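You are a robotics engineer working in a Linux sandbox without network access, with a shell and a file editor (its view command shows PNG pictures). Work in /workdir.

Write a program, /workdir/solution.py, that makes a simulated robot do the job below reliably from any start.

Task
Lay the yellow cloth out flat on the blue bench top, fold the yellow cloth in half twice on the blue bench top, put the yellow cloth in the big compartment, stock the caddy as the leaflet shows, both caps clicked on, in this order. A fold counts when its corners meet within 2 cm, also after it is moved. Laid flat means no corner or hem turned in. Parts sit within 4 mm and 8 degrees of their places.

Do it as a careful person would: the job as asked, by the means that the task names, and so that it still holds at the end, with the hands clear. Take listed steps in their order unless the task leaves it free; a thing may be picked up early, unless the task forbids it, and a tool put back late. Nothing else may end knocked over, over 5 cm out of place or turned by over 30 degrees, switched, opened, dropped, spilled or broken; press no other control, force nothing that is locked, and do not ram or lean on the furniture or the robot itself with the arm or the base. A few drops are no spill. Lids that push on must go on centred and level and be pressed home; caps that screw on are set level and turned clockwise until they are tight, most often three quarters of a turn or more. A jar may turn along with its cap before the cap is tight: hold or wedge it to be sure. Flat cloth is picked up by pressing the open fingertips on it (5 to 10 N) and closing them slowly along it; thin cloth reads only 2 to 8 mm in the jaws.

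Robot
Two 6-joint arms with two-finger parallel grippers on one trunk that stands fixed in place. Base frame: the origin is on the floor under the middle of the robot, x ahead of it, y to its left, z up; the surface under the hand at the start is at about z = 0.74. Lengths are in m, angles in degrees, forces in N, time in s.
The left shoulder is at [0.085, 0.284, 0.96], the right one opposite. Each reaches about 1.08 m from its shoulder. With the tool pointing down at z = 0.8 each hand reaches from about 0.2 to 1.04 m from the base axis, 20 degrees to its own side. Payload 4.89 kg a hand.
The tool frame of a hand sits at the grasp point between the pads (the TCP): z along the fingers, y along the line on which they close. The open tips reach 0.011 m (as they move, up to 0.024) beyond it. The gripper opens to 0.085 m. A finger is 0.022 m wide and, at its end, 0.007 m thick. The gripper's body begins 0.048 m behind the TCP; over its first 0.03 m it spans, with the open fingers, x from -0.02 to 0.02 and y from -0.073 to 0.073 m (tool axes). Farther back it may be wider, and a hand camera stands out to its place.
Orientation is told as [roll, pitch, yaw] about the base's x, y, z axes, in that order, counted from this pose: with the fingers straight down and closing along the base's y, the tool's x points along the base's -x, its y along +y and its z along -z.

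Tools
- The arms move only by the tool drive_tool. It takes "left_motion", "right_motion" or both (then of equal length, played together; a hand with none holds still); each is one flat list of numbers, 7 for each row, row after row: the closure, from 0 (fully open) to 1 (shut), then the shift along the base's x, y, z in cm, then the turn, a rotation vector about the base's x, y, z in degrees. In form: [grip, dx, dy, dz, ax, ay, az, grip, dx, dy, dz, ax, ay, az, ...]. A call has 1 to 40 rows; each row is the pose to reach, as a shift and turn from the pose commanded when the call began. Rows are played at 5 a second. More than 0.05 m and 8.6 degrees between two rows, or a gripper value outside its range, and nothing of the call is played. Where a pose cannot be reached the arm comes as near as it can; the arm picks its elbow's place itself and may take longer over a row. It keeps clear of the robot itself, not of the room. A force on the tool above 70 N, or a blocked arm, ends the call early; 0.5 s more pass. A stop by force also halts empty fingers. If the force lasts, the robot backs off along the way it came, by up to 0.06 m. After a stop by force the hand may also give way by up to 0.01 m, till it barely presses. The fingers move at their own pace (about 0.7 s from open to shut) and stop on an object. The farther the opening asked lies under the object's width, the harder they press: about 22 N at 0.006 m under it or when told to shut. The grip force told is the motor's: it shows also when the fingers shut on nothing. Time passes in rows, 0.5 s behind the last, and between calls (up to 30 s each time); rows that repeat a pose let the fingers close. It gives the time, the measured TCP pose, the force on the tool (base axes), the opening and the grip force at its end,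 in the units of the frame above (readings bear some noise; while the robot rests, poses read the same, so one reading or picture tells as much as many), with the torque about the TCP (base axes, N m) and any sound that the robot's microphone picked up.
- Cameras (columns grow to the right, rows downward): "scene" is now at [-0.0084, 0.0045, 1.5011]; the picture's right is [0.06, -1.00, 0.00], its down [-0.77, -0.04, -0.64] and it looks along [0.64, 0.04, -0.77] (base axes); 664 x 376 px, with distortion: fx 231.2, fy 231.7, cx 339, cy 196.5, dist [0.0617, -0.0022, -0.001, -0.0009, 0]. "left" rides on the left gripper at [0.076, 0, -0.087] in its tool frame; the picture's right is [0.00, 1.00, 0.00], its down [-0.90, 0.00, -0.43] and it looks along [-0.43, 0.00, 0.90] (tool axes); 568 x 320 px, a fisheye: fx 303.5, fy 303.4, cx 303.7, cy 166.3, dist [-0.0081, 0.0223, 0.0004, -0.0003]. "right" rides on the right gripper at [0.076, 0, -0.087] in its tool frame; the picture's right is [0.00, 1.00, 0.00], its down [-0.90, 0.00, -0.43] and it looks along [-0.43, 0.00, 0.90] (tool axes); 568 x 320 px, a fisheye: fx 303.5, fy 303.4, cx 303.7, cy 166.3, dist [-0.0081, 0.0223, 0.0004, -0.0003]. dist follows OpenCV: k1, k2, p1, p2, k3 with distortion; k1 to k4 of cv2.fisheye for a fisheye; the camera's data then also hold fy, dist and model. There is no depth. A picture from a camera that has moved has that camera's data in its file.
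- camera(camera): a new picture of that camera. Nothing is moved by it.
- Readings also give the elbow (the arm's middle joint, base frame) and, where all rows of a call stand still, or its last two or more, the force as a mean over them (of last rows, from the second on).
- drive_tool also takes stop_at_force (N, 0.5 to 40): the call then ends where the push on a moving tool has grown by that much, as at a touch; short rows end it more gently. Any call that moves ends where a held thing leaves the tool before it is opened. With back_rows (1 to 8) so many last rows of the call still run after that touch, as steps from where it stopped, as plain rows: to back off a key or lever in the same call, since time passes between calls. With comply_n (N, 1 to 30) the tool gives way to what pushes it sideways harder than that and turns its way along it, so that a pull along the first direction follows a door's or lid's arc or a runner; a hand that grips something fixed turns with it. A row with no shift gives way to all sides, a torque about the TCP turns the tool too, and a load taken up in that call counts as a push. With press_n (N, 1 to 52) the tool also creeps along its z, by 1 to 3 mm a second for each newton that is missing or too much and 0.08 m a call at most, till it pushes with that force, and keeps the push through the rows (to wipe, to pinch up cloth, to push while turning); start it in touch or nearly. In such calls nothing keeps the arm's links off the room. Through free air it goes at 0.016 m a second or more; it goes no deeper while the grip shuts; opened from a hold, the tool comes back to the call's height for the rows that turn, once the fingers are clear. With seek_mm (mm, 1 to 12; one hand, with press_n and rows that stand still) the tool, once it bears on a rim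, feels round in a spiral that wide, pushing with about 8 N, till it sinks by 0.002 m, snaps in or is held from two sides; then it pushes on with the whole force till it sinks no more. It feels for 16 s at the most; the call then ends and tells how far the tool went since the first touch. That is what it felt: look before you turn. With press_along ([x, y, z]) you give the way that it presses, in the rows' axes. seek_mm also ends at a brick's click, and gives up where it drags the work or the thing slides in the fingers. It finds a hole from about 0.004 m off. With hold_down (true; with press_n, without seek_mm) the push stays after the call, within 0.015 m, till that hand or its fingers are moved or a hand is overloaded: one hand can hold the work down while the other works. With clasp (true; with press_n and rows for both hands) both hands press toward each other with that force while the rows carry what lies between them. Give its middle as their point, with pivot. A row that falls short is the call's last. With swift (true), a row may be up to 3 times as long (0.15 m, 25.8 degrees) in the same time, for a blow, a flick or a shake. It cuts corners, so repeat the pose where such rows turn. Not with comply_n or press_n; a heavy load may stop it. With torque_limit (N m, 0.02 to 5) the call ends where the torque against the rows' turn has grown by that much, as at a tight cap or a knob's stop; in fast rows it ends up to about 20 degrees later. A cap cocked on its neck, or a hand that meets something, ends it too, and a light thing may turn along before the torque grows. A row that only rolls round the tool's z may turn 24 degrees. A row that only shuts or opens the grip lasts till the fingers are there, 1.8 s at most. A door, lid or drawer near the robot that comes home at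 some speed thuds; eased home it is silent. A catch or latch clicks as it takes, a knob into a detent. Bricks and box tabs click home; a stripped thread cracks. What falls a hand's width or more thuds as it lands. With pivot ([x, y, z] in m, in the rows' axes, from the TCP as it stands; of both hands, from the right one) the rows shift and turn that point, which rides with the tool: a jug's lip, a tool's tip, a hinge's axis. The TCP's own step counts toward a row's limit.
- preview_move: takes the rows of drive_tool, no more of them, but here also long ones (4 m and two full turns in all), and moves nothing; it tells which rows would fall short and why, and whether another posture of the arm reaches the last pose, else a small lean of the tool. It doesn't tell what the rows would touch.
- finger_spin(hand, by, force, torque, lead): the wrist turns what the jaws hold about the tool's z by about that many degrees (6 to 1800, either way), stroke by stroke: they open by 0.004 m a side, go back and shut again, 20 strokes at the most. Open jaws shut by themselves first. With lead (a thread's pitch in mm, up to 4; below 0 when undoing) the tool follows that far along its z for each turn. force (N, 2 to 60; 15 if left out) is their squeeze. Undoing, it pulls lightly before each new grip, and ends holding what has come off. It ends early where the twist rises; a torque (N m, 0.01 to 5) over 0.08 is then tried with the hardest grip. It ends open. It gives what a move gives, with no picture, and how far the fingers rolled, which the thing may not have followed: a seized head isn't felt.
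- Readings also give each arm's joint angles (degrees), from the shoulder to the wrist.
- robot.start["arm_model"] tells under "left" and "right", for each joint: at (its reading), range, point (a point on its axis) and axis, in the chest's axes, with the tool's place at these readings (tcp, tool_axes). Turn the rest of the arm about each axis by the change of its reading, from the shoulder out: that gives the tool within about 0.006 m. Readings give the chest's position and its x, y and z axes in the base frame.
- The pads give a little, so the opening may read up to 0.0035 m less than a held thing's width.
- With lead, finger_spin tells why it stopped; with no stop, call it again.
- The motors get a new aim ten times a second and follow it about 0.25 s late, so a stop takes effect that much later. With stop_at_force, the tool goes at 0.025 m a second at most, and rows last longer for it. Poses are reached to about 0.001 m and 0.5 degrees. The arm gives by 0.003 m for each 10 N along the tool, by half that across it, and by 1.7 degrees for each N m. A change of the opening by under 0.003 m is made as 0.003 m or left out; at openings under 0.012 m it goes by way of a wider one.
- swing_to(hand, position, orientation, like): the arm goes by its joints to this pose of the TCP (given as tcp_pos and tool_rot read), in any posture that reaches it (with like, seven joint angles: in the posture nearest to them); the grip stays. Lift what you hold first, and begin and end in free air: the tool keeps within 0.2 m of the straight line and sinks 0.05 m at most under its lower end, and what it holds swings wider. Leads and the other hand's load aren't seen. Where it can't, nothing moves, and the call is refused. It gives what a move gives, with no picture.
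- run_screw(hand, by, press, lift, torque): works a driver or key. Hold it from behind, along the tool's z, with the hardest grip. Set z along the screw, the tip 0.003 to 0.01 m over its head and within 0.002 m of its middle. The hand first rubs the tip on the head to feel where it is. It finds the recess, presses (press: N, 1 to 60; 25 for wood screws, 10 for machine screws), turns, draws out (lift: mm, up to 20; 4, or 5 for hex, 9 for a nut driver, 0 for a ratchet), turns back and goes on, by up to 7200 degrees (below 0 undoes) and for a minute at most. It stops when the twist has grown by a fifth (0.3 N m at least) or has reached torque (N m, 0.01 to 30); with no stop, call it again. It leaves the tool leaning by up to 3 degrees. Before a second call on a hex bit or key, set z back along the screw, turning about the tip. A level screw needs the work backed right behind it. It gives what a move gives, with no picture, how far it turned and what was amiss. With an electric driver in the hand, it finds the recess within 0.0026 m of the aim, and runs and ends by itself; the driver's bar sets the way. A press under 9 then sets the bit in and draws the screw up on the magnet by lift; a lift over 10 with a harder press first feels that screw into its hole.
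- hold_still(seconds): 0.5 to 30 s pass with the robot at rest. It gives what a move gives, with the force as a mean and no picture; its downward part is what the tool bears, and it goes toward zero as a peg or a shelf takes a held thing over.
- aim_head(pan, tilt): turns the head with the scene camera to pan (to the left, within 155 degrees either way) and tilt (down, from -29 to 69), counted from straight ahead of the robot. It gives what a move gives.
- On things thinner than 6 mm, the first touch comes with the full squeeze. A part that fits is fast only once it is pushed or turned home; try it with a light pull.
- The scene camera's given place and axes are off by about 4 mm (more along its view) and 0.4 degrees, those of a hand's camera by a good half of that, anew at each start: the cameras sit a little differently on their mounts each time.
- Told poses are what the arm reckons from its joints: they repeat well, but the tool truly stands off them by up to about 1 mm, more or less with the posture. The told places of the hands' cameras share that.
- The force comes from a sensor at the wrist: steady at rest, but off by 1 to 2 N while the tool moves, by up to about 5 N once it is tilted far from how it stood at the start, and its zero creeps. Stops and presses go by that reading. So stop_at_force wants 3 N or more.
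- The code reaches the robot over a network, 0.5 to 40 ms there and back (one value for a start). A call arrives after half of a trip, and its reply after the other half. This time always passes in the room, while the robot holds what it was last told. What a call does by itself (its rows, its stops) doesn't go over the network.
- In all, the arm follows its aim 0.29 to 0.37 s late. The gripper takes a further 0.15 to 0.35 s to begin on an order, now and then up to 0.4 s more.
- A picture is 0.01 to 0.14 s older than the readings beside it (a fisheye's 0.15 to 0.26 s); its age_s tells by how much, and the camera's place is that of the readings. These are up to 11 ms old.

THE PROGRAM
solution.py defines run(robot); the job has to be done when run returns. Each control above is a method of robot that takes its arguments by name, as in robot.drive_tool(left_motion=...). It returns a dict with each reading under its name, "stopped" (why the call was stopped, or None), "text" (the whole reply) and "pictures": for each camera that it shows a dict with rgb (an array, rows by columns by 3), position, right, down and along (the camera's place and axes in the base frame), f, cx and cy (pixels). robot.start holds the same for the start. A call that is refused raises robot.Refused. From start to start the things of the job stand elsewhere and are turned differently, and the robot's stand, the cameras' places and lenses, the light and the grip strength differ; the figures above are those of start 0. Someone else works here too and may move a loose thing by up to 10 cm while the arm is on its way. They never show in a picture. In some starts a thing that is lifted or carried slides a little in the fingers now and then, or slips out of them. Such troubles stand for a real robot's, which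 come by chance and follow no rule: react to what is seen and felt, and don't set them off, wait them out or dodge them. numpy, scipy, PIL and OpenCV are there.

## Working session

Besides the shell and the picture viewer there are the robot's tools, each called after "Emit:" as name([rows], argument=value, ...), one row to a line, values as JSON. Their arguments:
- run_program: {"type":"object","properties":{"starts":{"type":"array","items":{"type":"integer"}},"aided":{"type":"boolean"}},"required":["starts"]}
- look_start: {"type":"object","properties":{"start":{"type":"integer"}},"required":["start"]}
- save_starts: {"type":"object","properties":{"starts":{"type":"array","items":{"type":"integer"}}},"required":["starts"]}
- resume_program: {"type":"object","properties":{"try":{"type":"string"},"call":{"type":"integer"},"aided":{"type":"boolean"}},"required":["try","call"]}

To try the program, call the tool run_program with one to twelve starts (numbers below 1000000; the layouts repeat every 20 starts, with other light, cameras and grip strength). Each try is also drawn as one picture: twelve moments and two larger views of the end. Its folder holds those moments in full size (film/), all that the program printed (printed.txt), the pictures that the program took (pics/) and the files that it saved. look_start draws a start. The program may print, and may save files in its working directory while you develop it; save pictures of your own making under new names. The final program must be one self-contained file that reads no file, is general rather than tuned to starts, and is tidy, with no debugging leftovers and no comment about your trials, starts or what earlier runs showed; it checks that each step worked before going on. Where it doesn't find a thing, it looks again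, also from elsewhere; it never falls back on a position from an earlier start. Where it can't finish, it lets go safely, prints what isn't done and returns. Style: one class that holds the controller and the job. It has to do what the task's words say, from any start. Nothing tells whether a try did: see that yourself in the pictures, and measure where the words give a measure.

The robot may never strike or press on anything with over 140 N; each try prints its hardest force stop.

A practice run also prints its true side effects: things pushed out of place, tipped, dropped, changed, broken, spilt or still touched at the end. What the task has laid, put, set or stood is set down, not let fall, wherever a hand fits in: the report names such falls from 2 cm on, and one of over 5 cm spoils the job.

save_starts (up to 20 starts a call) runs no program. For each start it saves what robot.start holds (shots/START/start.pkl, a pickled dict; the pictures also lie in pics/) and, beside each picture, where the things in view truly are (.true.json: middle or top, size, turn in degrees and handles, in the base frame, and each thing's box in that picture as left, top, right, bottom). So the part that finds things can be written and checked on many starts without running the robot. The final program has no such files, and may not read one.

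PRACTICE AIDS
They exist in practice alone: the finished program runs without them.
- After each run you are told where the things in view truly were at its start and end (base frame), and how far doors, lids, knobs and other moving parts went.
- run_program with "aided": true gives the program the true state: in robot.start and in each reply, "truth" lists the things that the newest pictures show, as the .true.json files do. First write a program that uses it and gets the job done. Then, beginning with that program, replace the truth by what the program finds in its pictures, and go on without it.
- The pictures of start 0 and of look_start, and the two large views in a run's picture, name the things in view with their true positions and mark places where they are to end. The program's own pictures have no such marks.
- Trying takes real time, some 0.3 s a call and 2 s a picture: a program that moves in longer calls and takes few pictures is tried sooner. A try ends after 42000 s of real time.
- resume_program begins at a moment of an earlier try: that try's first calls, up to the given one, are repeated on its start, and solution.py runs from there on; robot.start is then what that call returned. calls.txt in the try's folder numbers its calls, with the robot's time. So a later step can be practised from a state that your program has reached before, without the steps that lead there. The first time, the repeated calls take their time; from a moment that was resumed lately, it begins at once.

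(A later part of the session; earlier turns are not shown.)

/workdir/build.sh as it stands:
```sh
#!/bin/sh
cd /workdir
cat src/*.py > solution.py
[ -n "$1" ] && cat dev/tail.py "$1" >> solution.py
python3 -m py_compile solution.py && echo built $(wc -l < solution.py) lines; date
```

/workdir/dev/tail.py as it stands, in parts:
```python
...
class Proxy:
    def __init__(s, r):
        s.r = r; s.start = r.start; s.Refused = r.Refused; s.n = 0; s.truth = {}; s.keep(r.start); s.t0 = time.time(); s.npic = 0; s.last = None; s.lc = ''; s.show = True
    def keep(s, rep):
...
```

Emit:
resume_program(try="runs/006_start18", call=49, aided=true)

```text
start 18: the program ran to its end; ended at 99 s after 1 calls; force stops 0; side effects: none; picture: runs/007_start18/film.png
truly, at the start (base frame, m): yellow cloth middle [0.663, -0.188, 0.762], its own corners [[0.561, -0.231, 0.741], [0.667, -0.206, 0.741], [0.741, -0.075, 0.752], [0.677, -0.262, 0.741]], 20% lying open; blue bench top top [0.78, 0.27, 0.74], turned -90.0 degrees; big compartment top [0.651, 0.275, 0.748], turned -90.0 degrees; cleaning caddy middle [0.65, 0.216, 0.756], turned -90.0 degrees; spray bottle middle [0.404, 0.316, 0.79], turned 135.0 degrees; dust puffer middle [0.467, 0.243, 0.8], turned -89.0 degrees; gel pot middle [0.471, 0.055, 0.766], turned -89.0 degrees; key brush middle [0.414, 0.119, 0.781], turned 113.0 degrees; swab tube middle [0.469, 0.149, 0.783], turned -89.0 degrees; spray cap middle [0.455, 0.313, 0.756], turned -72.0 degrees; swab tube cap middle [0.408, 0.191, 0.748], turned -141.0 degrees; caddy leaflet middle [0.922, 0.301, 0.873], turned -77.0 degrees; stock tray middle [0.468, 0.201, 0.746], turned -89.0 degrees
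truly, at the end (base frame, m): yellow cloth middle [0.575, -0.175, 0.741], its own corners [[0.429, -0.025, 0.741], [0.718, -0.039, 0.741], [0.717, -0.322, 0.75], [0.427, -0.315, 0.742]], 99% lying open; blue bench top top [0.78, 0.27, 0.74], turned -90.0 degrees; big compartment top [0.651, 0.275, 0.748], turned -90.0 degrees; cleaning caddy middle [0.65, 0.216, 0.756], turned -90.0 degrees; spray bottle middle [0.404, 0.316, 0.79], turned 135.0 degrees; dust puffer middle [0.467, 0.243, 0.8], turned -89.0 degrees; gel pot middle [0.471, 0.055, 0.766], turned -89.0 degrees; key brush middle [0.414, 0.119, 0.781], turned 113.0 degrees; swab tube middle [0.469, 0.149, 0.783], turned -89.0 degrees; spray cap middle [0.455, 0.313, 0.756], turned -72.0 degrees; swab tube cap middle [0.408, 0.191, 0.748], turned -141.0 degrees; stock tray middle [0.468, 0.201, 0.746], turned -89.0 degrees
y", line 329, in look
    return make_view(self.robot.camera(camera=camera)["pictures"][camera])
                     ~~~~~~~~~~~~~~~~~^^^^^^^^^^^^^^^
  File "solution.py", line 525, in call
    pickle.dump(dict(pic=rep['pictures'][kw['camera']], cam=kw['camera'], truth=dict(s.truth), tag=tag, reading=getattr(s,'last',None)), open(f'p{s.n:03d}.pkl', 'wb'))
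    ~~~~~~~~~~~^^^^^^^^^^^^^^^^^^^^^^^^^^^^^^^^^^^^^^^^^^^^^^^^^^^^^^^^^^^^^^^^^^^^^^^^^^^^^^^^^^^^^^^^^^^^^^^^^^^^^^^^^^^^^^^^^^^^^^^^^^^^^^^^^^^^^^^^^^^^^^^^^^^^^^^^
AttributeError: Can't get local object 'Proxy.__getattr__.<locals>.call'
```

```bash
cd /workdir; d=$(ls -d runs/* | tail -1); grep 'RES\|Error\|wall\|reach\|STOP' $d/log.txt | cut -c1-200
```

```text
AttributeError: Can't get local object 'Proxy.__getattr__.<locals>.call'
wall 1
```

```bash
cd /workdir; sed -i "s/s.t0 = time.time(); s.npic = 0/s.t0 = time.time(); s.npic = 0; s.last = None; s.lc = ''; s.show = True/" dev/tail.py; ./build.sh dev/x2.py
```

```text
built 570 lines
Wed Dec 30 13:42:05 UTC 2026
```

Emit:
resume_program(try="runs/006_start18", call=49, aided=true)

```text
start 18: the program ran to its end; ended at 383 s after 161 calls; force stops 0; side effects: none; picture: runs/008_start18/film.png
truly, at the start (base frame, m): yellow cloth middle [0.663, -0.188, 0.762], its own corners [[0.561, -0.231, 0.741], [0.667, -0.206, 0.741], [0.741, -0.075, 0.752], [0.677, -0.262, 0.741]], 20% lying open; blue bench top top [0.78, 0.27, 0.74], turned -90.0 degrees; big compartment top [0.651, 0.275, 0.748], turned -90.0 degrees; cleaning caddy middle [0.65, 0.216, 0.756], turned -90.0 degrees; spray bottle middle [0.404, 0.316, 0.79], turned 135.0 degrees; dust puffer middle [0.467, 0.243, 0.8], turned -89.0 degrees; gel pot middle [0.471, 0.055, 0.766], turned -89.0 degrees; key brush middle [0.414, 0.119, 0.781], turned 113.0 degrees; swab tube middle [0.469, 0.149, 0.783], turned -89.0 degrees; spray cap middle [0.455, 0.313, 0.756], turned -72.0 degrees; swab tube cap middle [0.408, 0.191, 0.748], turned -141.0 degrees; caddy leaflet middle [0.922, 0.301, 0.873], turned -77.0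 degrees; stock tray middle [0.468, 0.201, 0.746], turned -89.0 degrees
truly, at the end (base frame, m): yellow cloth middle [0.551, -0.157, 0.742], its own corners [[0.393, -0.037, 0.758], [0.657, -0.009, 0.741], [0.712, -0.274, 0.741], [0.439, -0.31, 0.741]], 96% lying open; blue bench top top [0.78, 0.27, 0.74], turned -90.0 degrees; big compartment top [0.651, 0.275, 0.748], turned -90.0 degrees; cleaning caddy middle [0.65, 0.216, 0.756], turned -90.0 degrees; spray bottle middle [0.404, 0.316, 0.79], turned 135.0 degrees; dust puffer middle [0.467, 0.243, 0.8], turned -89.0 degrees; gel pot middle [0.471, 0.055, 0.766], turned -89.0 degrees; key brush middle [0.414, 0.119, 0.781], turned 113.0 degrees; swab tube middle [0.469, 0.149, 0.783], turned -89.0 degrees; spray cap middle [0.455, 0.313, 0.756], turned -72.0 degrees; swab tube cap middle [0.408, 0.191, 0.748], turned -141.0 degrees; stock tray middle [0.468, 0.201, 0.746], turned -89.0 degrees; caddy leaflet middle [0.922, 0.301, 0.873], turned -77.0 degrees
```

```bash
cd /workdir; d=$(ls -d runs/* | tail -1); grep 'RES\|Error\|wall\|reach\|STOP' $d/log.txt | cut -c1-200
```

```text
RES P 20 5 slow 0 dt7.0 [(1.6, '[-2 12 -36]'), (0.4, '[-25 3 -63]')] after z [9 1] 0.94 sides [272 273 285 292]
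RES P 20 5 slow 1 dt7.3 [(2.0, '[0 12 -25]'), (0.0, '[20 -7 -59]')] after z [1 3] 0.97 sides [284 287 283 297]
#22 t142.4  L[0.4175 -0.0336 0.8016][-0 -0 91] F[0.3 -0.1 -0.1] g2.0/40 R[0.4241 -0.2917 0.8003][0 0 -88] F[-0.4 0.4 -0.3] g0.0/33 STOP stopped in row 3 (right hand): the held thing left the tool; the
RES P 20 5 fast 0 dt2.3 [(2.0, '[-1 9 -15]'), (0.0, '[-14 -10 -59]')] after z [8 1] 0.94 sides [284 263 288 297]
RES P 20 5 fast 1 dt2.0 [(1.6, '[0 0 -14]'), (0.0, '[17 -7 -59]')] after z [7 3] 0.98 sides [288 285 280 294]
RES P 25 5 fast 0 dt2.1 [(2.0, '[-1 11 -14]'), (2.0, '[0 -6 -24]')] after z [7 1] 0.96 sides [274 283 285 278]
RES P 25 5 fast 1 dt2.1 [(2.0, '[-0 9 -18]'), (2.0, '[1 -12 -26]')] after z [2 1] 0.96 sides [277 285 281 281]
RES P 16 5 slow 0 dt6.7 [(2.0, '[-2 7 -13]'), (2.4, '[0 -12 -25]')] after z [10 1] 0.97 sides [279 286 284 278]
#62 t205.6  L[0.6602 -0.0427 0.8017][0 0 95] F[-0.1 -0.3 -0.1] g2.0/41 R[0.6836 -0.2999 0.8023][0 0 -85] F[-0.1 0.5 -0.7] g0.0/33 STOP stopped in row 3 (right hand): the held thing left the tool; the 
RES P 16 5 slow 1 dt2.1 [(2.0, '[-1 11 -22]'), (0.0, '[19 -5 -61]')] after z [3 1] 0.98 sides [283 285 282 287]
RES P 20 -4 fast 0 dt6.2 [(0.0, '[-17 14 -56]'), (0.0, '[-10 -17 -63]')] after z [6 1] 0.98 sides [288 289 282 289]
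RES P 20 -4 fast 1 dt6.3 [(1.6, '[15 16 -25]'), (0.8, '[21 -8 -61]')] after z [1 1] 0.99 sides [289 294 284 290]
RES P 25 -4 fast 0 dt6.2 [(0.0, '[-15 11 -56]'), (0.0, '[-15 -14 -64]')] after z [7 1] 0.97 sides [290 289 288 290]
RES P 25 -4 fast 1 dt6.3 [(2.0, '[13 2 -44]'), (0.0, '[24 -2 -62]')] after z [1 1] 0.99 sides [291 287 281 290]
RES P 30 5 fast 0 dt2.3 [(2.0, '[-2 12 -16]'), (2.4, '[-0 -7 -25]')] after z [11 1] 0.97 sides [285 283 284 268]
RES P 30 5 fast 1 dt2.3 [(2.4, '[-1 11 -18]'), (2.4, '[2 -13 -23]')] after z [1 1] 0.96 sides [289 279 278 270]
RES B 28 5 fast 0 dt2.0 [(1.6, '[-0 -1 -9]'), (2.4, '[1 -1 -23]')] after z [10 1] 0.97 sides [283 279 281 274]
#126 t320.4  L[0.6544 -0.0240 0.8012][0 0 -37] F[-0.5 0.3 0.1] g2.4/41 R[0.6894 -0.2867 0.8005][-0 0 53] F[0.0 0.0 -0.9] g0.0/30 STOP stopped in row 3 (right hand): the held thing left the tool; the c
RES B 28 5 fast 1 dt2.2 [(2.4, '[-0 1 -25]'), (0.0, '[24 9 -60]')] after z [1 1] 0.98 sides [285 276 274 279]
RES B 28 -5 fast 0 dt6.3 [(0.0, '[-22 3 -52]'), (2.4, '[-7 -1 -33]')] after z [5 1] 0.99 sides [281 280 279 285]
#142 t350.9  L[0.6491 -0.0175 0.7996][0 -0 -35] F[-0.3 0.1 0.2] g2.0/41 R[0.6931 -0.2698 0.7989][0 0 55] F[0.0 -0.3 -0.5] g0.0/33 STOP stopped in row 3 (right hand): the held thing left the tool; the 
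RES B 28 -5 fast 1 dt2.1 [(2.0, '[6 10 -36]'), (0.0, '[23 -1 -58]')] after z [1 1] 0.98 sides [286 285 278 282]
RES B 34 5 fast 0 dt2.2 [(1.6, '[1 2 -12]'), (2.0, '[-1 0 -25]')] after z [21 1] 0.98 sides [275 278 280 274]
RES B 34 5 fast 1 dt2.3 [(2.4, '[-1 1 -21]'), (2.0, '[2 3 -25]')] after z [1 1] 0.96 sides [277 266 271 275]
wall 877
```

```bash
cd /workdir; ls; ls src dev runs; wc -l src/*
```

```text
__pycache__
build.sh
dev
pics
runs
shots
solution.py
src
start0
tmp
dev:
base.py
cam.py
e1.py
e2.py
e3.py
e4.py
mont.py
showc.py
tail.py
x1.py
x2.py

runs:
002_start0
003_start0
004_start10
004_start11
004_start17
004_start19
005_start11
006_start0
006_start1
006_start13
006_start14
006_start15
006_start18
006_start2
006_start7
006_start9
007_start18
008_start18

src:
00_head.py
10_geom.py
20_clothvis.py
40_motion.py
50_cloth.py
90_main.py
   24 src/00_head.py
  138 src/10_geom.py
  131 src/20_clothvis.py
  111 src/40_motion.py
   88 src/50_cloth.py
    4 src/90_main.py
  496 total
```

```bash
cd /workdir; cat src/00_head.py src/10_geom.py src/20_clothvis.py
```

```text
"""Lay out, fold and stow the yellow cloth, then stock the cleaning caddy."""
import itertools
import math
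from types import SimpleNamespace

import cv2
import numpy as np
from scipy import ndimage, optimize
from scipy.spatial.transform import Rotation

HANDS = ("left", "right")
UP = np.array([0.0, 0.0, 1.0])
BENCH_Z = 0.74

# The robot.
ARM_BASE = {"left": np.array([0.06, 0.42, 0.96]), "right": np.array([0.06, -0.42, 0.96])}
ARM_LENGTH, WRIST_ASIDE, WRIST_LINK, TOOL_LENGTH = 0.817, 0.134, 0.1, 0.242
FULL_OPENING = 0.085
TIP = 0.024                                      # shut fingertips beyond the TCP
CAMERA_AT = np.array([-0.076, 0.0, 0.087])       # from the TCP of a hand that points down
CAMERA_TILT = 25.4

# The cloth.
CLOTH = 0.295


# ---------------------------------------------------------------- geometry

def unit(v):
    v = np.asarray(v, float)
    return v / (np.linalg.norm(v, axis=-1, keepdims=True) + 1e-12)


def dist(a, b):
    return float(np.linalg.norm(np.asarray(a, float) - b))


def xyz(xy, z):
    return np.array([xy[0], xy[1], z], float)


def heading(v):
    return math.degrees(math.atan2(v[1], v[0]))


def way(degrees):
    return np.array([math.cos(math.radians(degrees)), math.sin(math.radians(degrees))])


def across(v):
    """The plane vector v turned a quarter to the left."""
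    return np.array([-v[1], v[0]])


def wrap(degrees, period=360.0):
    return (degrees + period / 2) % period - period / 2


def yawed(degrees):
    return Rotation.from_euler("z", degrees, degrees=True)


def leaned(rot, toward, degrees):
    """rot, tipped so that the fingers point by so many degrees toward a direction in the plane."""
    axis = np.cross(-UP, xyz(unit(toward[:2]), 0))
    return Rotation.from_rotvec(axis * degrees, degrees=True) * rot


def closure(opening):
    return float(np.clip(1 - opening / FULL_OPENING, 0, 1))


def arm_slack(hand, pos, rot):
    """How far the arm is from being stretched out with the tool at this pose."""
    fingers = rot.apply(-UP)
    wrist = pos - TOOL_LENGTH * fingers - ARM_BASE[hand]
    radius = max(np.hypot(*wrist[:2]), WRIST_ASIDE + 1e-3)
    side = 1 if hand == "left" else -1
    ahead = way(heading(wrist) + side * math.degrees(math.asin(WRIST_ASIDE / radius)))
    normal = xyz(across(ahead), 0)
    joint = wrist + side * WRIST_ASIDE * normal - WRIST_LINK * unit(np.cross(fingers, normal))
    return ARM_LENGTH - float(np.linalg.norm(joint))


def within_reach(hand, pos, rot, toward=None, slack=0.015):
    """rot, leaned away from the arm's base (or toward a direction) as little as the reach needs."""
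    toward = pos - ARM_BASE[hand] if toward is None else toward
    for degrees in range(0, 60, 2):
        if arm_slack(hand, pos, leaned(rot, toward, degrees)) >= slack:
            break
    return leaned(rot, toward, degrees)


# ---------------------------------------------------------------- cameras

def make_view(picture):
    u, _, vt = np.linalg.svd(np.array([picture["right"], picture["down"], picture["along"]], float))
    return SimpleNamespace(
        rgb=np.asarray(picture["rgb"], np.float32), origin=np.array(picture["position"], float),
        axes=u @ vt, focal=np.array([picture["f"], picture.get("fy", picture["f"])], float),
        centre=np.array([picture["cx"], picture["cy"]], float),
        dist=np.r_[np.array(picture.get("dist", []), float), np.zeros(5)][:5],
        fisheye=picture.get("model") == "fisheye")


def project(view, points):
    x, y, z = np.moveaxis((np.asarray(points, float) - view.origin) @ view.axes.T, -1, 0)
    k = view.dist
    if view.fisheye:
        r = np.hypot(x, y) + 1e-12
        angle = np.arctan2(r, z)
        scale = angle * np.polyval([k[3], k[2], k[1], k[0], 1], angle ** 2) / r
        u, v = x * scale, y * scale
    else:
        x, y = x / np.maximum(z, 1e-3), y / np.maximum(z, 1e-3)
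        r2 = np.minimum(x * x + y * y, 9.0)
        scale = np.polyval([k[4], k[1], k[0], 1], r2)
        u = x * scale + 2 * k[2] * x * y + k[3] * (r2 + 2 * x * x)
        v = y * scale + 2 * k[3] * x * y + k[2] * (r2 + 2 * y * y)
    return np.stack([u, v], -1) * view.focal + view.centre


def make_grid(centre, half, step):
    """A map of a level plane: rows run along x, columns along y."""
    half = np.broadcast_to(np.asarray(half, float), 2)
    shape = tuple(int(n) for n in np.round(2 * half / step))
    corner = np.asarray(centre[:2], float) - half + step / 2
    return SimpleNamespace(corner=corner, step=step, shape=shape,
                           xy=corner + step * np.moveaxis(np.indices(shape), 0, -1))


def read_map(grid, image, xy, outside=0.0):
    cells = (np.asarray(xy, float) - grid.corner) / grid.step
    values = ndimage.map_coordinates(np.asarray(image, np.float32), cells.reshape(-1, 2).T, order=1, cval=outside)
    return values.reshape(cells.shape[:-1])


def from_above(view, grid, z=BENCH_Z):
    """The picture redrawn on a level plane; black where the camera doesn't see it."""
    uv = project(view, np.dstack([grid.xy, np.full(grid.shape, z)])).astype(np.float32)
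    inside = ((uv >= 1) & (uv <= np.array(view.rgb.shape[1::-1]) - 2)).all(-1)
    return cv2.remap(view.rgb, uv[..., 0], uv[..., 1], cv2.INTER_LINEAR) * inside[..., None]


def blobs(mask, least=1):
    """The connected parts of a mask, largest first."""
    labels, count = ndimage.label(mask)
    sizes = np.bincount(labels.ravel(), minlength=count + 1)[1:]
    return [labels == k + 1 for k in np.argsort(-sizes) if sizes[k] >= least]


def disc(radius):
    radius = int(round(radius))
    return cv2.getStructuringElement(cv2.MORPH_ELLIPSE, (2 * radius + 1, 2 * radius + 1))


def grown(mask, radius):
    return cv2.dilate(mask.astype(np.uint8), disc(radius)) > 0


def shrunk(mask, radius):
    return cv2.erode(mask.astype(np.uint8), disc(radius)) > 0


# ---------------------------------------------------------------- seeing the cloth

def yellowness(rgb):
    """Above 0 on yellow, about 0 on grey and below 0 on blue, whatever the brightness."""
    r, g, b = np.moveaxis(rgb, -1, 0)
    return (np.minimum(r, g) - b) / (r + g + b + 30)


def is_bench(rgb):
    r, g, b = np.moveaxis(rgb, -1, 0)
    return ((b - r) / (r + g + b + 30) > 0.055) & (g > r) & (b > 25)


def cloth_mask(rgb, step):
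    """The cloth in a picture from above with cells of this size."""
    smooth = cv2.GaussianBlur(rgb, (0, 0), max(0.5, 0.0008 / step))
    yellow = yellowness(smooth)
    hue = smooth[..., 1] / (smooth[..., 0] + 1)
    parts = [m for m in blobs((yellow > 0.17) & (hue > 0.55), 0.0006 / step ** 2) if np.median(hue[m]) > 0.62]
    if not parts:
        return np.zeros(yellow.shape, bool)
    main = max(parts, key=lambda m: m.sum() * min(np.median(hue[m]) - 0.6, 0.1))
    near = grown(main, max(1, 0.003 / step))
    return ndimage.binary_fill_holes(main | (near & (yellow > 0.09)))


def outline(grid, mask):
    """The mask's outer edge, anticlockwise, with a point every millimetre."""
    found = cv2.findContours(mask.astype(np.uint8), cv2.RETR_EXTERNAL, cv2.CHAIN_APPROX_NONE)[0]
    edge = max(found, key=len)[:, 0, ::-1] * grid.step + grid.corner
    edge = ndimage.gaussian_filter1d(edge, 1.0, axis=0, mode="wrap")
    if np.sum(edge[:, 0] * np.roll(edge[:, 1], -1) - edge[:, 1] * np.roll(edge[:, 0], -1)) < 0:
        edge = edge[::-1]
    edge = np.vstack([edge, edge[:1]])
    run = np.r_[0, np.cumsum(np.linalg.norm(np.diff(edge, axis=0), axis=1))]
    marks = np.arange(0, run[-1], 0.001)
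    return np.stack([np.interp(marks, run, edge[:, k]) for k in range(2)], -1)


def fit_line(points):
    """A line through the points: a point on it, its direction (first to last) and the worst miss."""
    middle = points.mean(0)
    direction = np.linalg.eigh((points - middle).T @ (points - middle))[1][:, 1]
    direction = direction * np.sign(direction @ (points[-1] - points[0]) + 1e-12)
    return middle, direction, float(np.abs((points - middle) @ across(direction)).max())


def crossing(p, u, q, v):
    return p + u * ((q - p) @ across(v)) / (u @ across(v) + 1e-12)


def outline_corners(edge, bench):
    """The pointed places of an outline. bench(points) tells where the bare bench shows."""
    count, span = len(edge), 10
    back, forth = unit(np.roll(edge, span, 0) - edge), unit(np.roll(edge, -span, 0) - edge)
    angle = np.degrees(np.arctan2(forth[:, 0] * back[:, 1] - forth[:, 1] * back[:, 0], (back * forth).sum(1))) % 360
    outside = edge + 0.005 * unit((np.roll(edge, -2, 0) - np.roll(edge, 2, 0)) @ [[0, -1], [1, 0]])
    free = bench(outside) > 0.5
    corners = []
    for i in np.flatnonzero((angle < 140) & (angle <= ndimage.minimum_filter1d(angle, 17, mode="wrap"))):
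        if free[(i + np.arange(-9, 10)) % count].mean() < 0.75:
            continue
        arms = []
        for side in (1, -1):
            points = edge[(i + side * np.arange(3, min(320, count // 2))) % count]
            length = 9
            while length + 3 < len(points) and fit_line(points[:length + 3])[2] < 0.001 + 0.012 * length / 1000:
                length += 3
            arms.append((*fit_line(points[:min(length, 24)])[:2], (length + 3) / 1000))
        (p, u, long_u), (q, v, long_v) = arms
        opening = math.degrees(math.atan2(across(u) @ v, u @ v)) % 360
        tip = crossing(p, u, q, v) if 25 < opening < 155 else edge[i]
        blunt = float(np.linalg.norm(edge[(i + np.arange(-6, 7)) % count] - tip, axis=1).min())
        corners.append(SimpleNamespace(
            at=tip if blunt < 0.004 else edge[i], inward=unit(u + v), sides=(u, v), angle=opening, blunt=blunt,
            lengths=(long_u, long_v), height=None))
    return corners


def picture_corners(view, grid):
    """The cloth's mask, the bare bench and the outline's corners as one picture shows them on the bench."""
    top = from_above(view, grid)
    mask, bench = cloth_mask(top, grid.step), is_bench(cv2.GaussianBlur(top, (0, 0), 1.0))
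    corners = outline_corners(outline(grid, mask), lambda p: read_map(grid, bench, p)) if mask.any() else []
    return mask, bench & ~mask, corners


def sight_lines_meet(first, p, second, q):
    """Where the lines from two cameras to points of the bench come closest, and how close."""
    u, v = unit(xyz(p, BENCH_Z) - first.origin), unit(xyz(q, BENCH_Z) - second.origin)
    s, t = np.linalg.lstsq(np.stack([u, -v], 1), second.origin - first.origin, rcond=None)[0]
    a, b = first.origin + s * u, second.origin + t * v
    return (a + b) / 2, dist(a, b)


def see_cloth(views, centre):
    """The cloth's footprint and pointed places, with their heights, from two pictures."""
    grid = make_grid(centre, 0.3, 0.001)
    (mask_a, bench_a, corners_a), (mask_b, bench_b, corners_b) = (picture_corners(v, grid) for v in views)
    parts = blobs((mask_a | mask_b) & ~bench_a & ~bench_b, 1500)
    if not parts:
        return None
    pairs = []
    for a, b in itertools.product(corners_a, corners_b):
        point, miss = sight_lines_meet(views[0], a.at, views[1], b.at)
        height = point[2] - BENCH_Z
        if miss < 0.004 and -0.008 < height < 0.06 and a.inward @ b.inward > 0.75:
            pairs.append((miss + 0.05 * abs(height), a, b, point))
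    corners, used = [], set()
    for _, a, b, point in sorted(pairs, key=lambda pair: pair[0]):
        if id(a) not in used and id(b) not in used:
            used |= {id(a), id(b)}
            corners.append(SimpleNamespace(
                at=point[:2], height=point[2] - BENCH_Z, inward=unit(a.inward + b.inward),
                sides=tuple(unit(np.add(a.sides, b.sides))), angle=(a.angle + b.angle) / 2,
                blunt=(a.blunt + b.blunt) / 2, lengths=np.maximum(a.lengths, b.lengths),
                change=abs(a.angle - b.angle)))
    mask = parts[0]
    return SimpleNamespace(grid=grid, mask=mask, bench=bench_a | bench_b, corners=corners, views=views,
                           area=mask.sum() * grid.step ** 2, centre=grid.xy[mask].mean(0), edge=outline(grid, mask))


def true_corner_odds(corner):
    """Near 1 for a pointed place that looks like one of the cloth's own corners, lying free and flat."""
    square = math.exp(-((corner.angle - 90) / 22) ** 2 - (corner.change / 25) ** 2)
    low = 1 / (1 + (max(corner.height - 0.004, 0) / 0.014) ** 2)
    sharp = 1 / (1 + (max(corner.blunt - 0.0018, 0) / 0.0012) ** 2)
    roomy = min(1.0, 0.4 + min(corner.lengths) / 0.04)
    return square * low * sharp * roomy
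```

```bash
cd /workdir; cat src/40_motion.py src/50_cloth.py src/90_main.py; cat build.sh dev/tail.py dev/x1.py
```

```text
class CaddyJob:
    """The controller of both arms and the job that they do."""

    def __init__(self, robot):
        self.robot = robot
        self.reading = robot.start
        self.pos, self.rot = {}, {}
        self.grip = {hand: closure(self.gap(hand)) if self.gap(hand) > 0.01 else 1.0 for hand in HANDS}
        for hand in HANDS:
            self.adopt_measured_pose(hand)
        self.free_grid = make_grid((0.7, -0.1), (0.55, 0.7), 0.004)
        self.free = np.zeros(self.free_grid.shape, bool)

    # ------------------------------------------------------------ readings

    def gap(self, hand):
        return self.reading[hand + "_finger_gap"]

    def force(self, hand):
        return np.array(self.reading[hand + "_wrist_force"], float)

    def measured(self, hand):
        return (np.array(self.reading[hand + "_tcp_pos"], float),
                Rotation.from_euler("xyz", self.reading[hand + "_tool_rot"], degrees=True))

    def adopt_measured_pose(self, hand):
        """Take the commanded pose from the readings, allowing for how the arm gives under a push."""
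        pos, self.rot[hand] = self.measured(hand)
        force, fingers = self.force(hand), self.rot[hand].apply(-UP)
        give = 0.00015 * (force + fingers * (force @ fingers))
        self.pos[hand] = pos - give if np.linalg.norm(force) > 2.5 else pos

    def look(self, camera):
        return make_view(self.robot.camera(camera=camera)["pictures"][camera])

    # ------------------------------------------------------------ moving

    def drive(self, rows, **options):
        """Play rows of (closure, position, rotation) for one or both hands; tells if all were played."""
        count = max(map(len, rows.values()))
        for first in range(0, count, 40):
            motions = {}
            for hand, poses in rows.items():
                poses = (poses + poses[-1:] * count)[first:min(first + 40, count)]
                motions[hand + "_motion"] = [
                    float(number) for grip, pos, rot in poses
                    for number in (grip, *(100 * (pos - self.pos[hand])),
                                   *(rot * self.rot[hand].inv()).as_rotvec(degrees=True))]
                self.grip[hand], self.pos[hand], self.rot[hand] = poses[-1]
            self.reading = self.robot.drive_tool(**motions, **options)
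            cut_short = bool(self.reading["stopped"])
            for hand in rows:
                pos, rot = self.measured(hand)
                off, turned = dist(pos, self.pos[hand]), math.degrees((rot * self.rot[hand].inv()).magnitude())
                loaded = np.linalg.norm(self.force(hand)) > 2.5
                cut_short |= "press_n" not in options and (off > 0.008 + 0.01 * loaded or turned > 4)
                cut_short |= "approached as far as" in self.reading["text"]
                if cut_short or "press_n" in options or (not loaded and (off > 0.0015 or turned > 0.8)):
                    self.adopt_measured_pose(hand)
            if cut_short:
                for hand in rows:
                    self.adopt_measured_pose(hand)
                return False
        return True

    def rows_through(self, stations, step=0.04):
        """Rows that lead the hands together through stations, each {hand: (position, rotation, closure)}."""
        now = {hand: (self.pos[hand], self.rot[hand], self.grip[hand]) for hand in set().union(*stations)}
        rows = {hand: [] for hand in now}
        for station in stations:
            goal = {hand: tuple(old if new is None else new
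                                for old, new in itertools.zip_longest(now[hand], station.get(hand, ())))
                    for hand in now}
            turn = {hand: (goal[hand][1] * now[hand][1].inv()).as_rotvec(degrees=True) for hand in now}
            count = max(math.ceil(max(dist(goal[hand][0], now[hand][0]) / step, np.linalg.norm(turn[hand]) / 8, 0.5))
                        for hand in now)
            for hand, share in itertools.product(now, np.arange(1, count + 1) / count):
                rows[hand].append((goal[hand][2], now[hand][0] + share * (goal[hand][0] - now[hand][0]),
                                   Rotation.from_rotvec(share * turn[hand], degrees=True) * now[hand][1]))
            now = goal
        return rows

    def follow(self, *stations, step=0.04, **options):
        """Lead the hands through stations; tells if they got to the last one."""
        return self.drive(self.rows_through(stations, step), **options)

    def move(self, hand, pos=None, rot=None, grip=None, **options):
        return self.follow({hand: (pos, rot, grip)}, **options)

    def yaw_of(self, hand):
        return heading(self.rot[hand].apply([0, 1, 0])) - 90

    def travel(self, goals, height):
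        """Take the hands up to a safe height, across and down to {hand: (position, rotation, closure)}."""
        def level(hand, pos, rot):
            pos = xyz(pos, max(pos[2], height))
            return pos, within_reach(hand, pos, rot)

        stations = [{hand: level(hand, self.pos[hand], self.rot[hand]) for hand in goals}]
        first = {hand: wrap(self.yaw_of(hand)) for hand in goals}
        last = {hand: wrap(heading(goal[1].apply([0, 1, 0])) - 90) for hand, goal in goals.items()}
        halfway = {}
        for hand, goal in goals.items():
            start, end = stations[0][hand], level(hand, *goal[:2])
            lean = (start[1] * yawed(-first[hand])).as_rotvec() + (end[1] * yawed(-last[hand])).as_rotvec()
            rot = Rotation.from_rotvec(lean / 2) * yawed((first[hand] + last[hand]) / 2)
            halfway[hand] = (*level(hand, (start[0] + end[0]) / 2, rot), *goal[2:])
        stations += [halfway, {hand: level(hand, *goal[:2]) for hand, goal in goals.items()}, goals]
        return self.follow(*stations)

    # ------------------------------------------------------------ looking at the cloth

    def note_free_bench(self, view):
        top = cv2.GaussianBlur(from_above(view, self.free_grid), (0, 0), 0.6)
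        self.free |= is_bench(top) | grown(cloth_mask(top, self.free_grid.step), 2)

    def spot_cloth(self, view):
        """The cloth's middle and breadth, roughly, in one picture."""
        mask = cloth_mask(from_above(view, self.free_grid, BENCH_Z + 0.01), self.free_grid.step)
        if not mask.any():
            return None
        points = self.free_grid.xy[mask]
        return (points.min(0) + points.max(0)) / 2, float(np.ptp(points, axis=0).max())

    def park_left(self):
        return np.array([0.45, 0.25, 1.08]), yawed(0), 0.0

    def survey_cloth(self, centre, breadth):
        """Two pictures from straight above, side by side, with the left hand out of the way."""
        height = float(np.clip(1.5 * breadth, 0.32, 0.5))
        rot = leaned(yawed(-90), way(90), CAMERA_TILT)
        views = []
        for aside in (-0.16, 0.16):
            camera = xyz(centre + height * np.array([aside, -0.14]), BENCH_Z + height)
            goals = {"right": (camera - rot.apply(CAMERA_AT), rot, 0.0)}
            if not views:
                goals["left"] = self.park_left()
            self.travel(goals, 0.92)
            views.append(self.look("right"))
            self.note_free_bench(views[-1])
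        return see_cloth(views, centre)

    def work_centre(self):
        """The middle of a free square of bench for the cloth, as handy for the left arm as can be."""
        grid = self.free_grid
        free = ndimage.binary_closing(self.free, iterations=2)
        room = ndimage.distance_transform_cdt(np.pad(free, 1), "chessboard")[1:-1, 1:-1] * grid.step
        shortfall = np.maximum(CLOTH / 2 + 0.055 - room, 0)
        cost = np.linalg.norm(grid.xy - [0.3, 0.05], axis=-1) + 10 * shortfall + (grid.xy[..., 1] > 0.05)
        return grid.xy[np.unravel_index(np.argmin(cost), cost.shape)]

    # ------------------------------------------------------------ handling the cloth

    def pinch(self, grasps):
        """Press each hand on the cloth at {hand: (point, yaw, opening)} and shut it."""
        hover = {hand: (xyz(at, BENCH_Z + 0.08), yawed(yaw), closure(opening))
                 for hand, (at, yaw, opening) in grasps.items()}
        self.travel(hover, 0.93)
        self.follow({hand: (xyz(at, BENCH_Z + TIP + 0.012),) for hand, (at, _, _) in grasps.items()})
        self.follow({hand: (xyz(at, BENCH_Z + TIP + 0.003),) for hand, (at, _, _) in grasps.items()}, step=0.005)
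        self.drive({hand: [(closure(opening), self.pos[hand], self.rot[hand])
                           for opening in (wide, wide, (wide + 0.015) / 2, 0.015, 0, 0)]
                    for hand, (_, _, wide) in grasps.items()}, press_n=7)
        self.follow({hand: (self.pos[hand] + 0.03 * UP,) for hand in grasps}, step=0.015)
        return all(self.gap(hand) > 0.0007 for hand in grasps)

    def pull_taut(self, widest):
        """Draw the hands apart till the cloth between them is straight."""
        line = unit(self.pos["left"] - self.pos["right"])
        more = widest - dist(self.pos["left"], self.pos["right"])
        self.follow({"left": (self.pos["left"] + line * more * 0.25,), "right": (self.pos["right"] - line * more * 0.75,)},
                    step=0.005, stop_at_force=3)
        tension = (self.force("right") - self.force("left")) @ line / 2
        slacken = line * (0.002 + 0.0005 * max(tension, 0))
        self.follow({"left": (self.pos["left"] - slacken,), "right": (self.pos["right"] + slacken,)})
        return dist(self.pos["left"], self.pos["right"])

    def pair_station(self, left, width, yaws, line=(0.0, -1.0, 0.0)):
        """Both hands, a width apart from the left one on, each leaning as far as its reach needs."""
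        station = {}
        for hand, tip in zip(HANDS, (left, left + width * np.array(line))):
            rot = within_reach(hand, tip + TIP * UP, yawed(yaws[hand]), slack=0.02)
            station[hand] = (tip + TIP * rot.apply(UP), rot)
        return station

    def lay_down(self, left_end, width, yaws, forward, hang):
        """Lower the hanging cloth while drawing it along the bench, and let go."""
        travel = hang + 0.02
        path = [xyz(left_end - forward * travel * (1 - share), BENCH_Z + 0.008 + hang * (1 - share) ** 1.15)
                for share in np.linspace(0, 1, 9)]
        self.follow(self.pair_station(path[0], width, yaws))
        self.follow(*(self.pair_station(tip, width, yaws) for tip in path[1:]), step=0.02)
        self.let_go(HANDS)

    def let_go(self, hands, opening=0.035):
        self.follow({hand: (None, None, closure(opening)) for hand in hands})
        self.follow({hand: (self.pos[hand] + 0.06 * UP,) for hand in hands}, step=0.02)


def run(robot):
    CaddyJob(robot).run()
#!/bin/sh
cd /workdir
cat src/*.py > solution.py
[ -n "$1" ] && cat dev/tail.py "$1" >> solution.py
python3 -m py_compile solution.py && echo built $(wc -l < solution.py) lines; date


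# ================= DEV ONLY =================
import os, time, sys, pickle, traceback
START = int(os.getcwd().split('start')[-1]) if 'start' in os.getcwd() else 0
LOG = open('log.txt', 'w', buffering=1) if 'runs' in os.getcwd() else sys.stdout
def log(*a): print(*a, file=LOG)
def f3(v, n=3): return '[' + ' '.join(f'{x:.{n}f}' for x in np.ravel(v)) + ']'
class Proxy:
    def __init__(s, r):
        s.r = r; s.start = r.start; s.Refused = r.Refused; s.n = 0; s.truth = {}; s.keep(r.start); s.t0 = time.time(); s.npic = 0; s.last = None; s.lc = ''; s.show = True
    def keep(s, rep):
        for t in rep.get('truth', []) or []: s.truth[t['name']] = t
    def cloth(s):
        t = s.truth.get('yellow cloth')
        if not t: return ''
        c = np.array(t['own_corners']); c[:, 2] -= 0.74
        return 'cloth ' + ''.join(f3(x * 1000, 0) for x in c) + f" open {t['lies_open']} top {1000*(t['top_z']-.74):.0f}"
    def __getattr__(s, name):
        def call(**kw):
            rep = getattr(s.r, name)(**kw); s.n += 1; s.keep(rep)
            who = sys._getframe(1); names = []
            while who:
                if who.f_code.co_name not in ('drive', 'follow', 'move', 'run', '<module>', 'look', '<listcomp>', '<genexpr>', 'exp') and 'solution' in who.f_code.co_filename: names.append(who.f_code.co_name)
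                who = who.f_back
            tag = '<'.join(names[:2])
            if name == 'camera':
                s.npic += 1
                pickle.dump(dict(pic=rep['pictures'][kw['camera']], cam=kw['camera'], truth=dict(s.truth), tag=tag, reading=getattr(s,'last',None)), open(f'p{s.n:03d}.pkl', 'wb'))
                log(f'#{s.n} camera {kw["camera"]} {tag}')
            elif 't' in rep:
                s.last = {k: v for k, v in rep.items() if k not in ('pictures', 'truth', 'text')}
                hs = [h for h in HANDS if h + '_motion' in kw or kw.get('hand') == h] or list(HANDS)
                extra = [f'{k}: {str(v)[:110]}' for k, v in rep.items() if k not in s.start and k not in ('truth', 'pictures') and 'joints allow' not in k and 'mean force' not in k]
                log(f'#{s.n} t{rep["t"]} {tag}', *[f'{h[0].upper()}{f3(rep[h+"_tcp_pos"],4)}{f3(rep[h+"_tool_rot"],0)} F{f3(rep[h+"_wrist_force"],1)} g{1000*rep[h+"_finger_gap"]:.1f}/{rep[h+"_grasp_force"]:.0f}' for h in hs],
                    ('STOP ' + rep['stopped'][:90]) if rep['stopped'] else '', *extra)
                c = s.cloth()
                if c != getattr(s, 'lc', '') and getattr(s,'show',True): log('      ', c)
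                s.lc = c
            return rep
        return call
def run(robot):
    p = Proxy(robot); job = CaddyJob(p)
    try: exp(job, p)
    except Exception: log(traceback.format_exc()); print(traceback.format_exc()[-600:])
    log('wall', round(time.time() - p.t0))
def dump(c):
    log(f'SEEN area {c.area/CLOTH**2:.2f} centre {f3(c.centre)}')
    for k in c.corners: log(f'   corner {f3(k.at*1000,0)} h {k.height*1000:.0f} ang {k.angle:.0f} ch {k.change:.0f} blunt {k.blunt*1000:.1f} len {f3(np.array(k.lengths)*1000,0)} odds {true_corner_odds(k):.2f}')
def exp(j, p):
    v = make_view(p.start['pictures']['scene']); j.note_free_bench(v)
    centre, breadth = j.spot_cloth(v)
    for it in range(4):
        c = j.survey_cloth(centre, breadth); dump(c); log(p.cloth())
        if it == 3: break
        wc = j.work_centre(); log('work', f3(wc))
        best = None
        for a, b in itertools.combinations(c.corners, 2):
            d = dist(a.at, b.at)
            if d < 0.15: continue
            s = (true_corner_odds(a) + 0.05) * (true_corner_odds(b) + 0.05)
            if d > 0.32: s *= 0.1
            line = unit(a.at - b.at)
            s *= 0.5 + 0.5 * abs(line[1])
            if best is None or s > best[0]: best = (s, a, b)
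        _, a, b = best
        if (a.at - b.at) @ [-0.3, 1] < 0: a, b = b, a
        log('pick', f3(a.at), f3(b.at))
        bite = [0.020, 0.026, 0.032][START % 3]
        grasps = {}
        for h, k in zip(HANDS, (a, b)):
            yaw = wrap(heading(k.inward) - 90, 180)
            opening = bite + 0.005
            grasps[h] = (k.at + k.inward * (bite - opening / 2), yaw, opening)
        ok = j.pinch(grasps); log('pinched', ok, bite)
        if ok:
            fwd = np.array([-1.0, 0]) if (a.at + b.at)[0] / 2 < c.centre[0] - 0.05 or it == 0 else np.array([1.0, 0])
            end = wc + fwd * (CLOTH / 2 - 0.015) + [0, CLOTH / 2 - 0.015]
            w = dist(j.pos['left'], j.pos['right'])
            turn = wrap(-90 - heading(b.at - a.at))
            yaws = {h: float(np.clip(grasps[h][1] + turn, -100, 100)) for h in HANDS}
            top = xyz(end - fwd * 0.30, BENCH_Z + 0.33)
            mid = {h: (j.pos[h] + 0.1 * UP, within_reach(h, j.pos[h] + 0.1 * UP, j.rot[h])) for h in HANDS}
            j.follow(mid, j.pair_station(top, min(w, 0.22) - 0.01, yaws))
            w = j.pull_taut(0.42); log('taut', w)
            j.look('scene')
            w = dist(*(j.pos[h] - TIP * j.rot[h].apply(UP) for h in HANDS))
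            j.lay_down(end, w, yaws, fwd, 0.29)
            centre = end - fwd * 0.14 - [0, w / 2]; breadth = 0.33
        else:
            j.let_go(HANDS)
```

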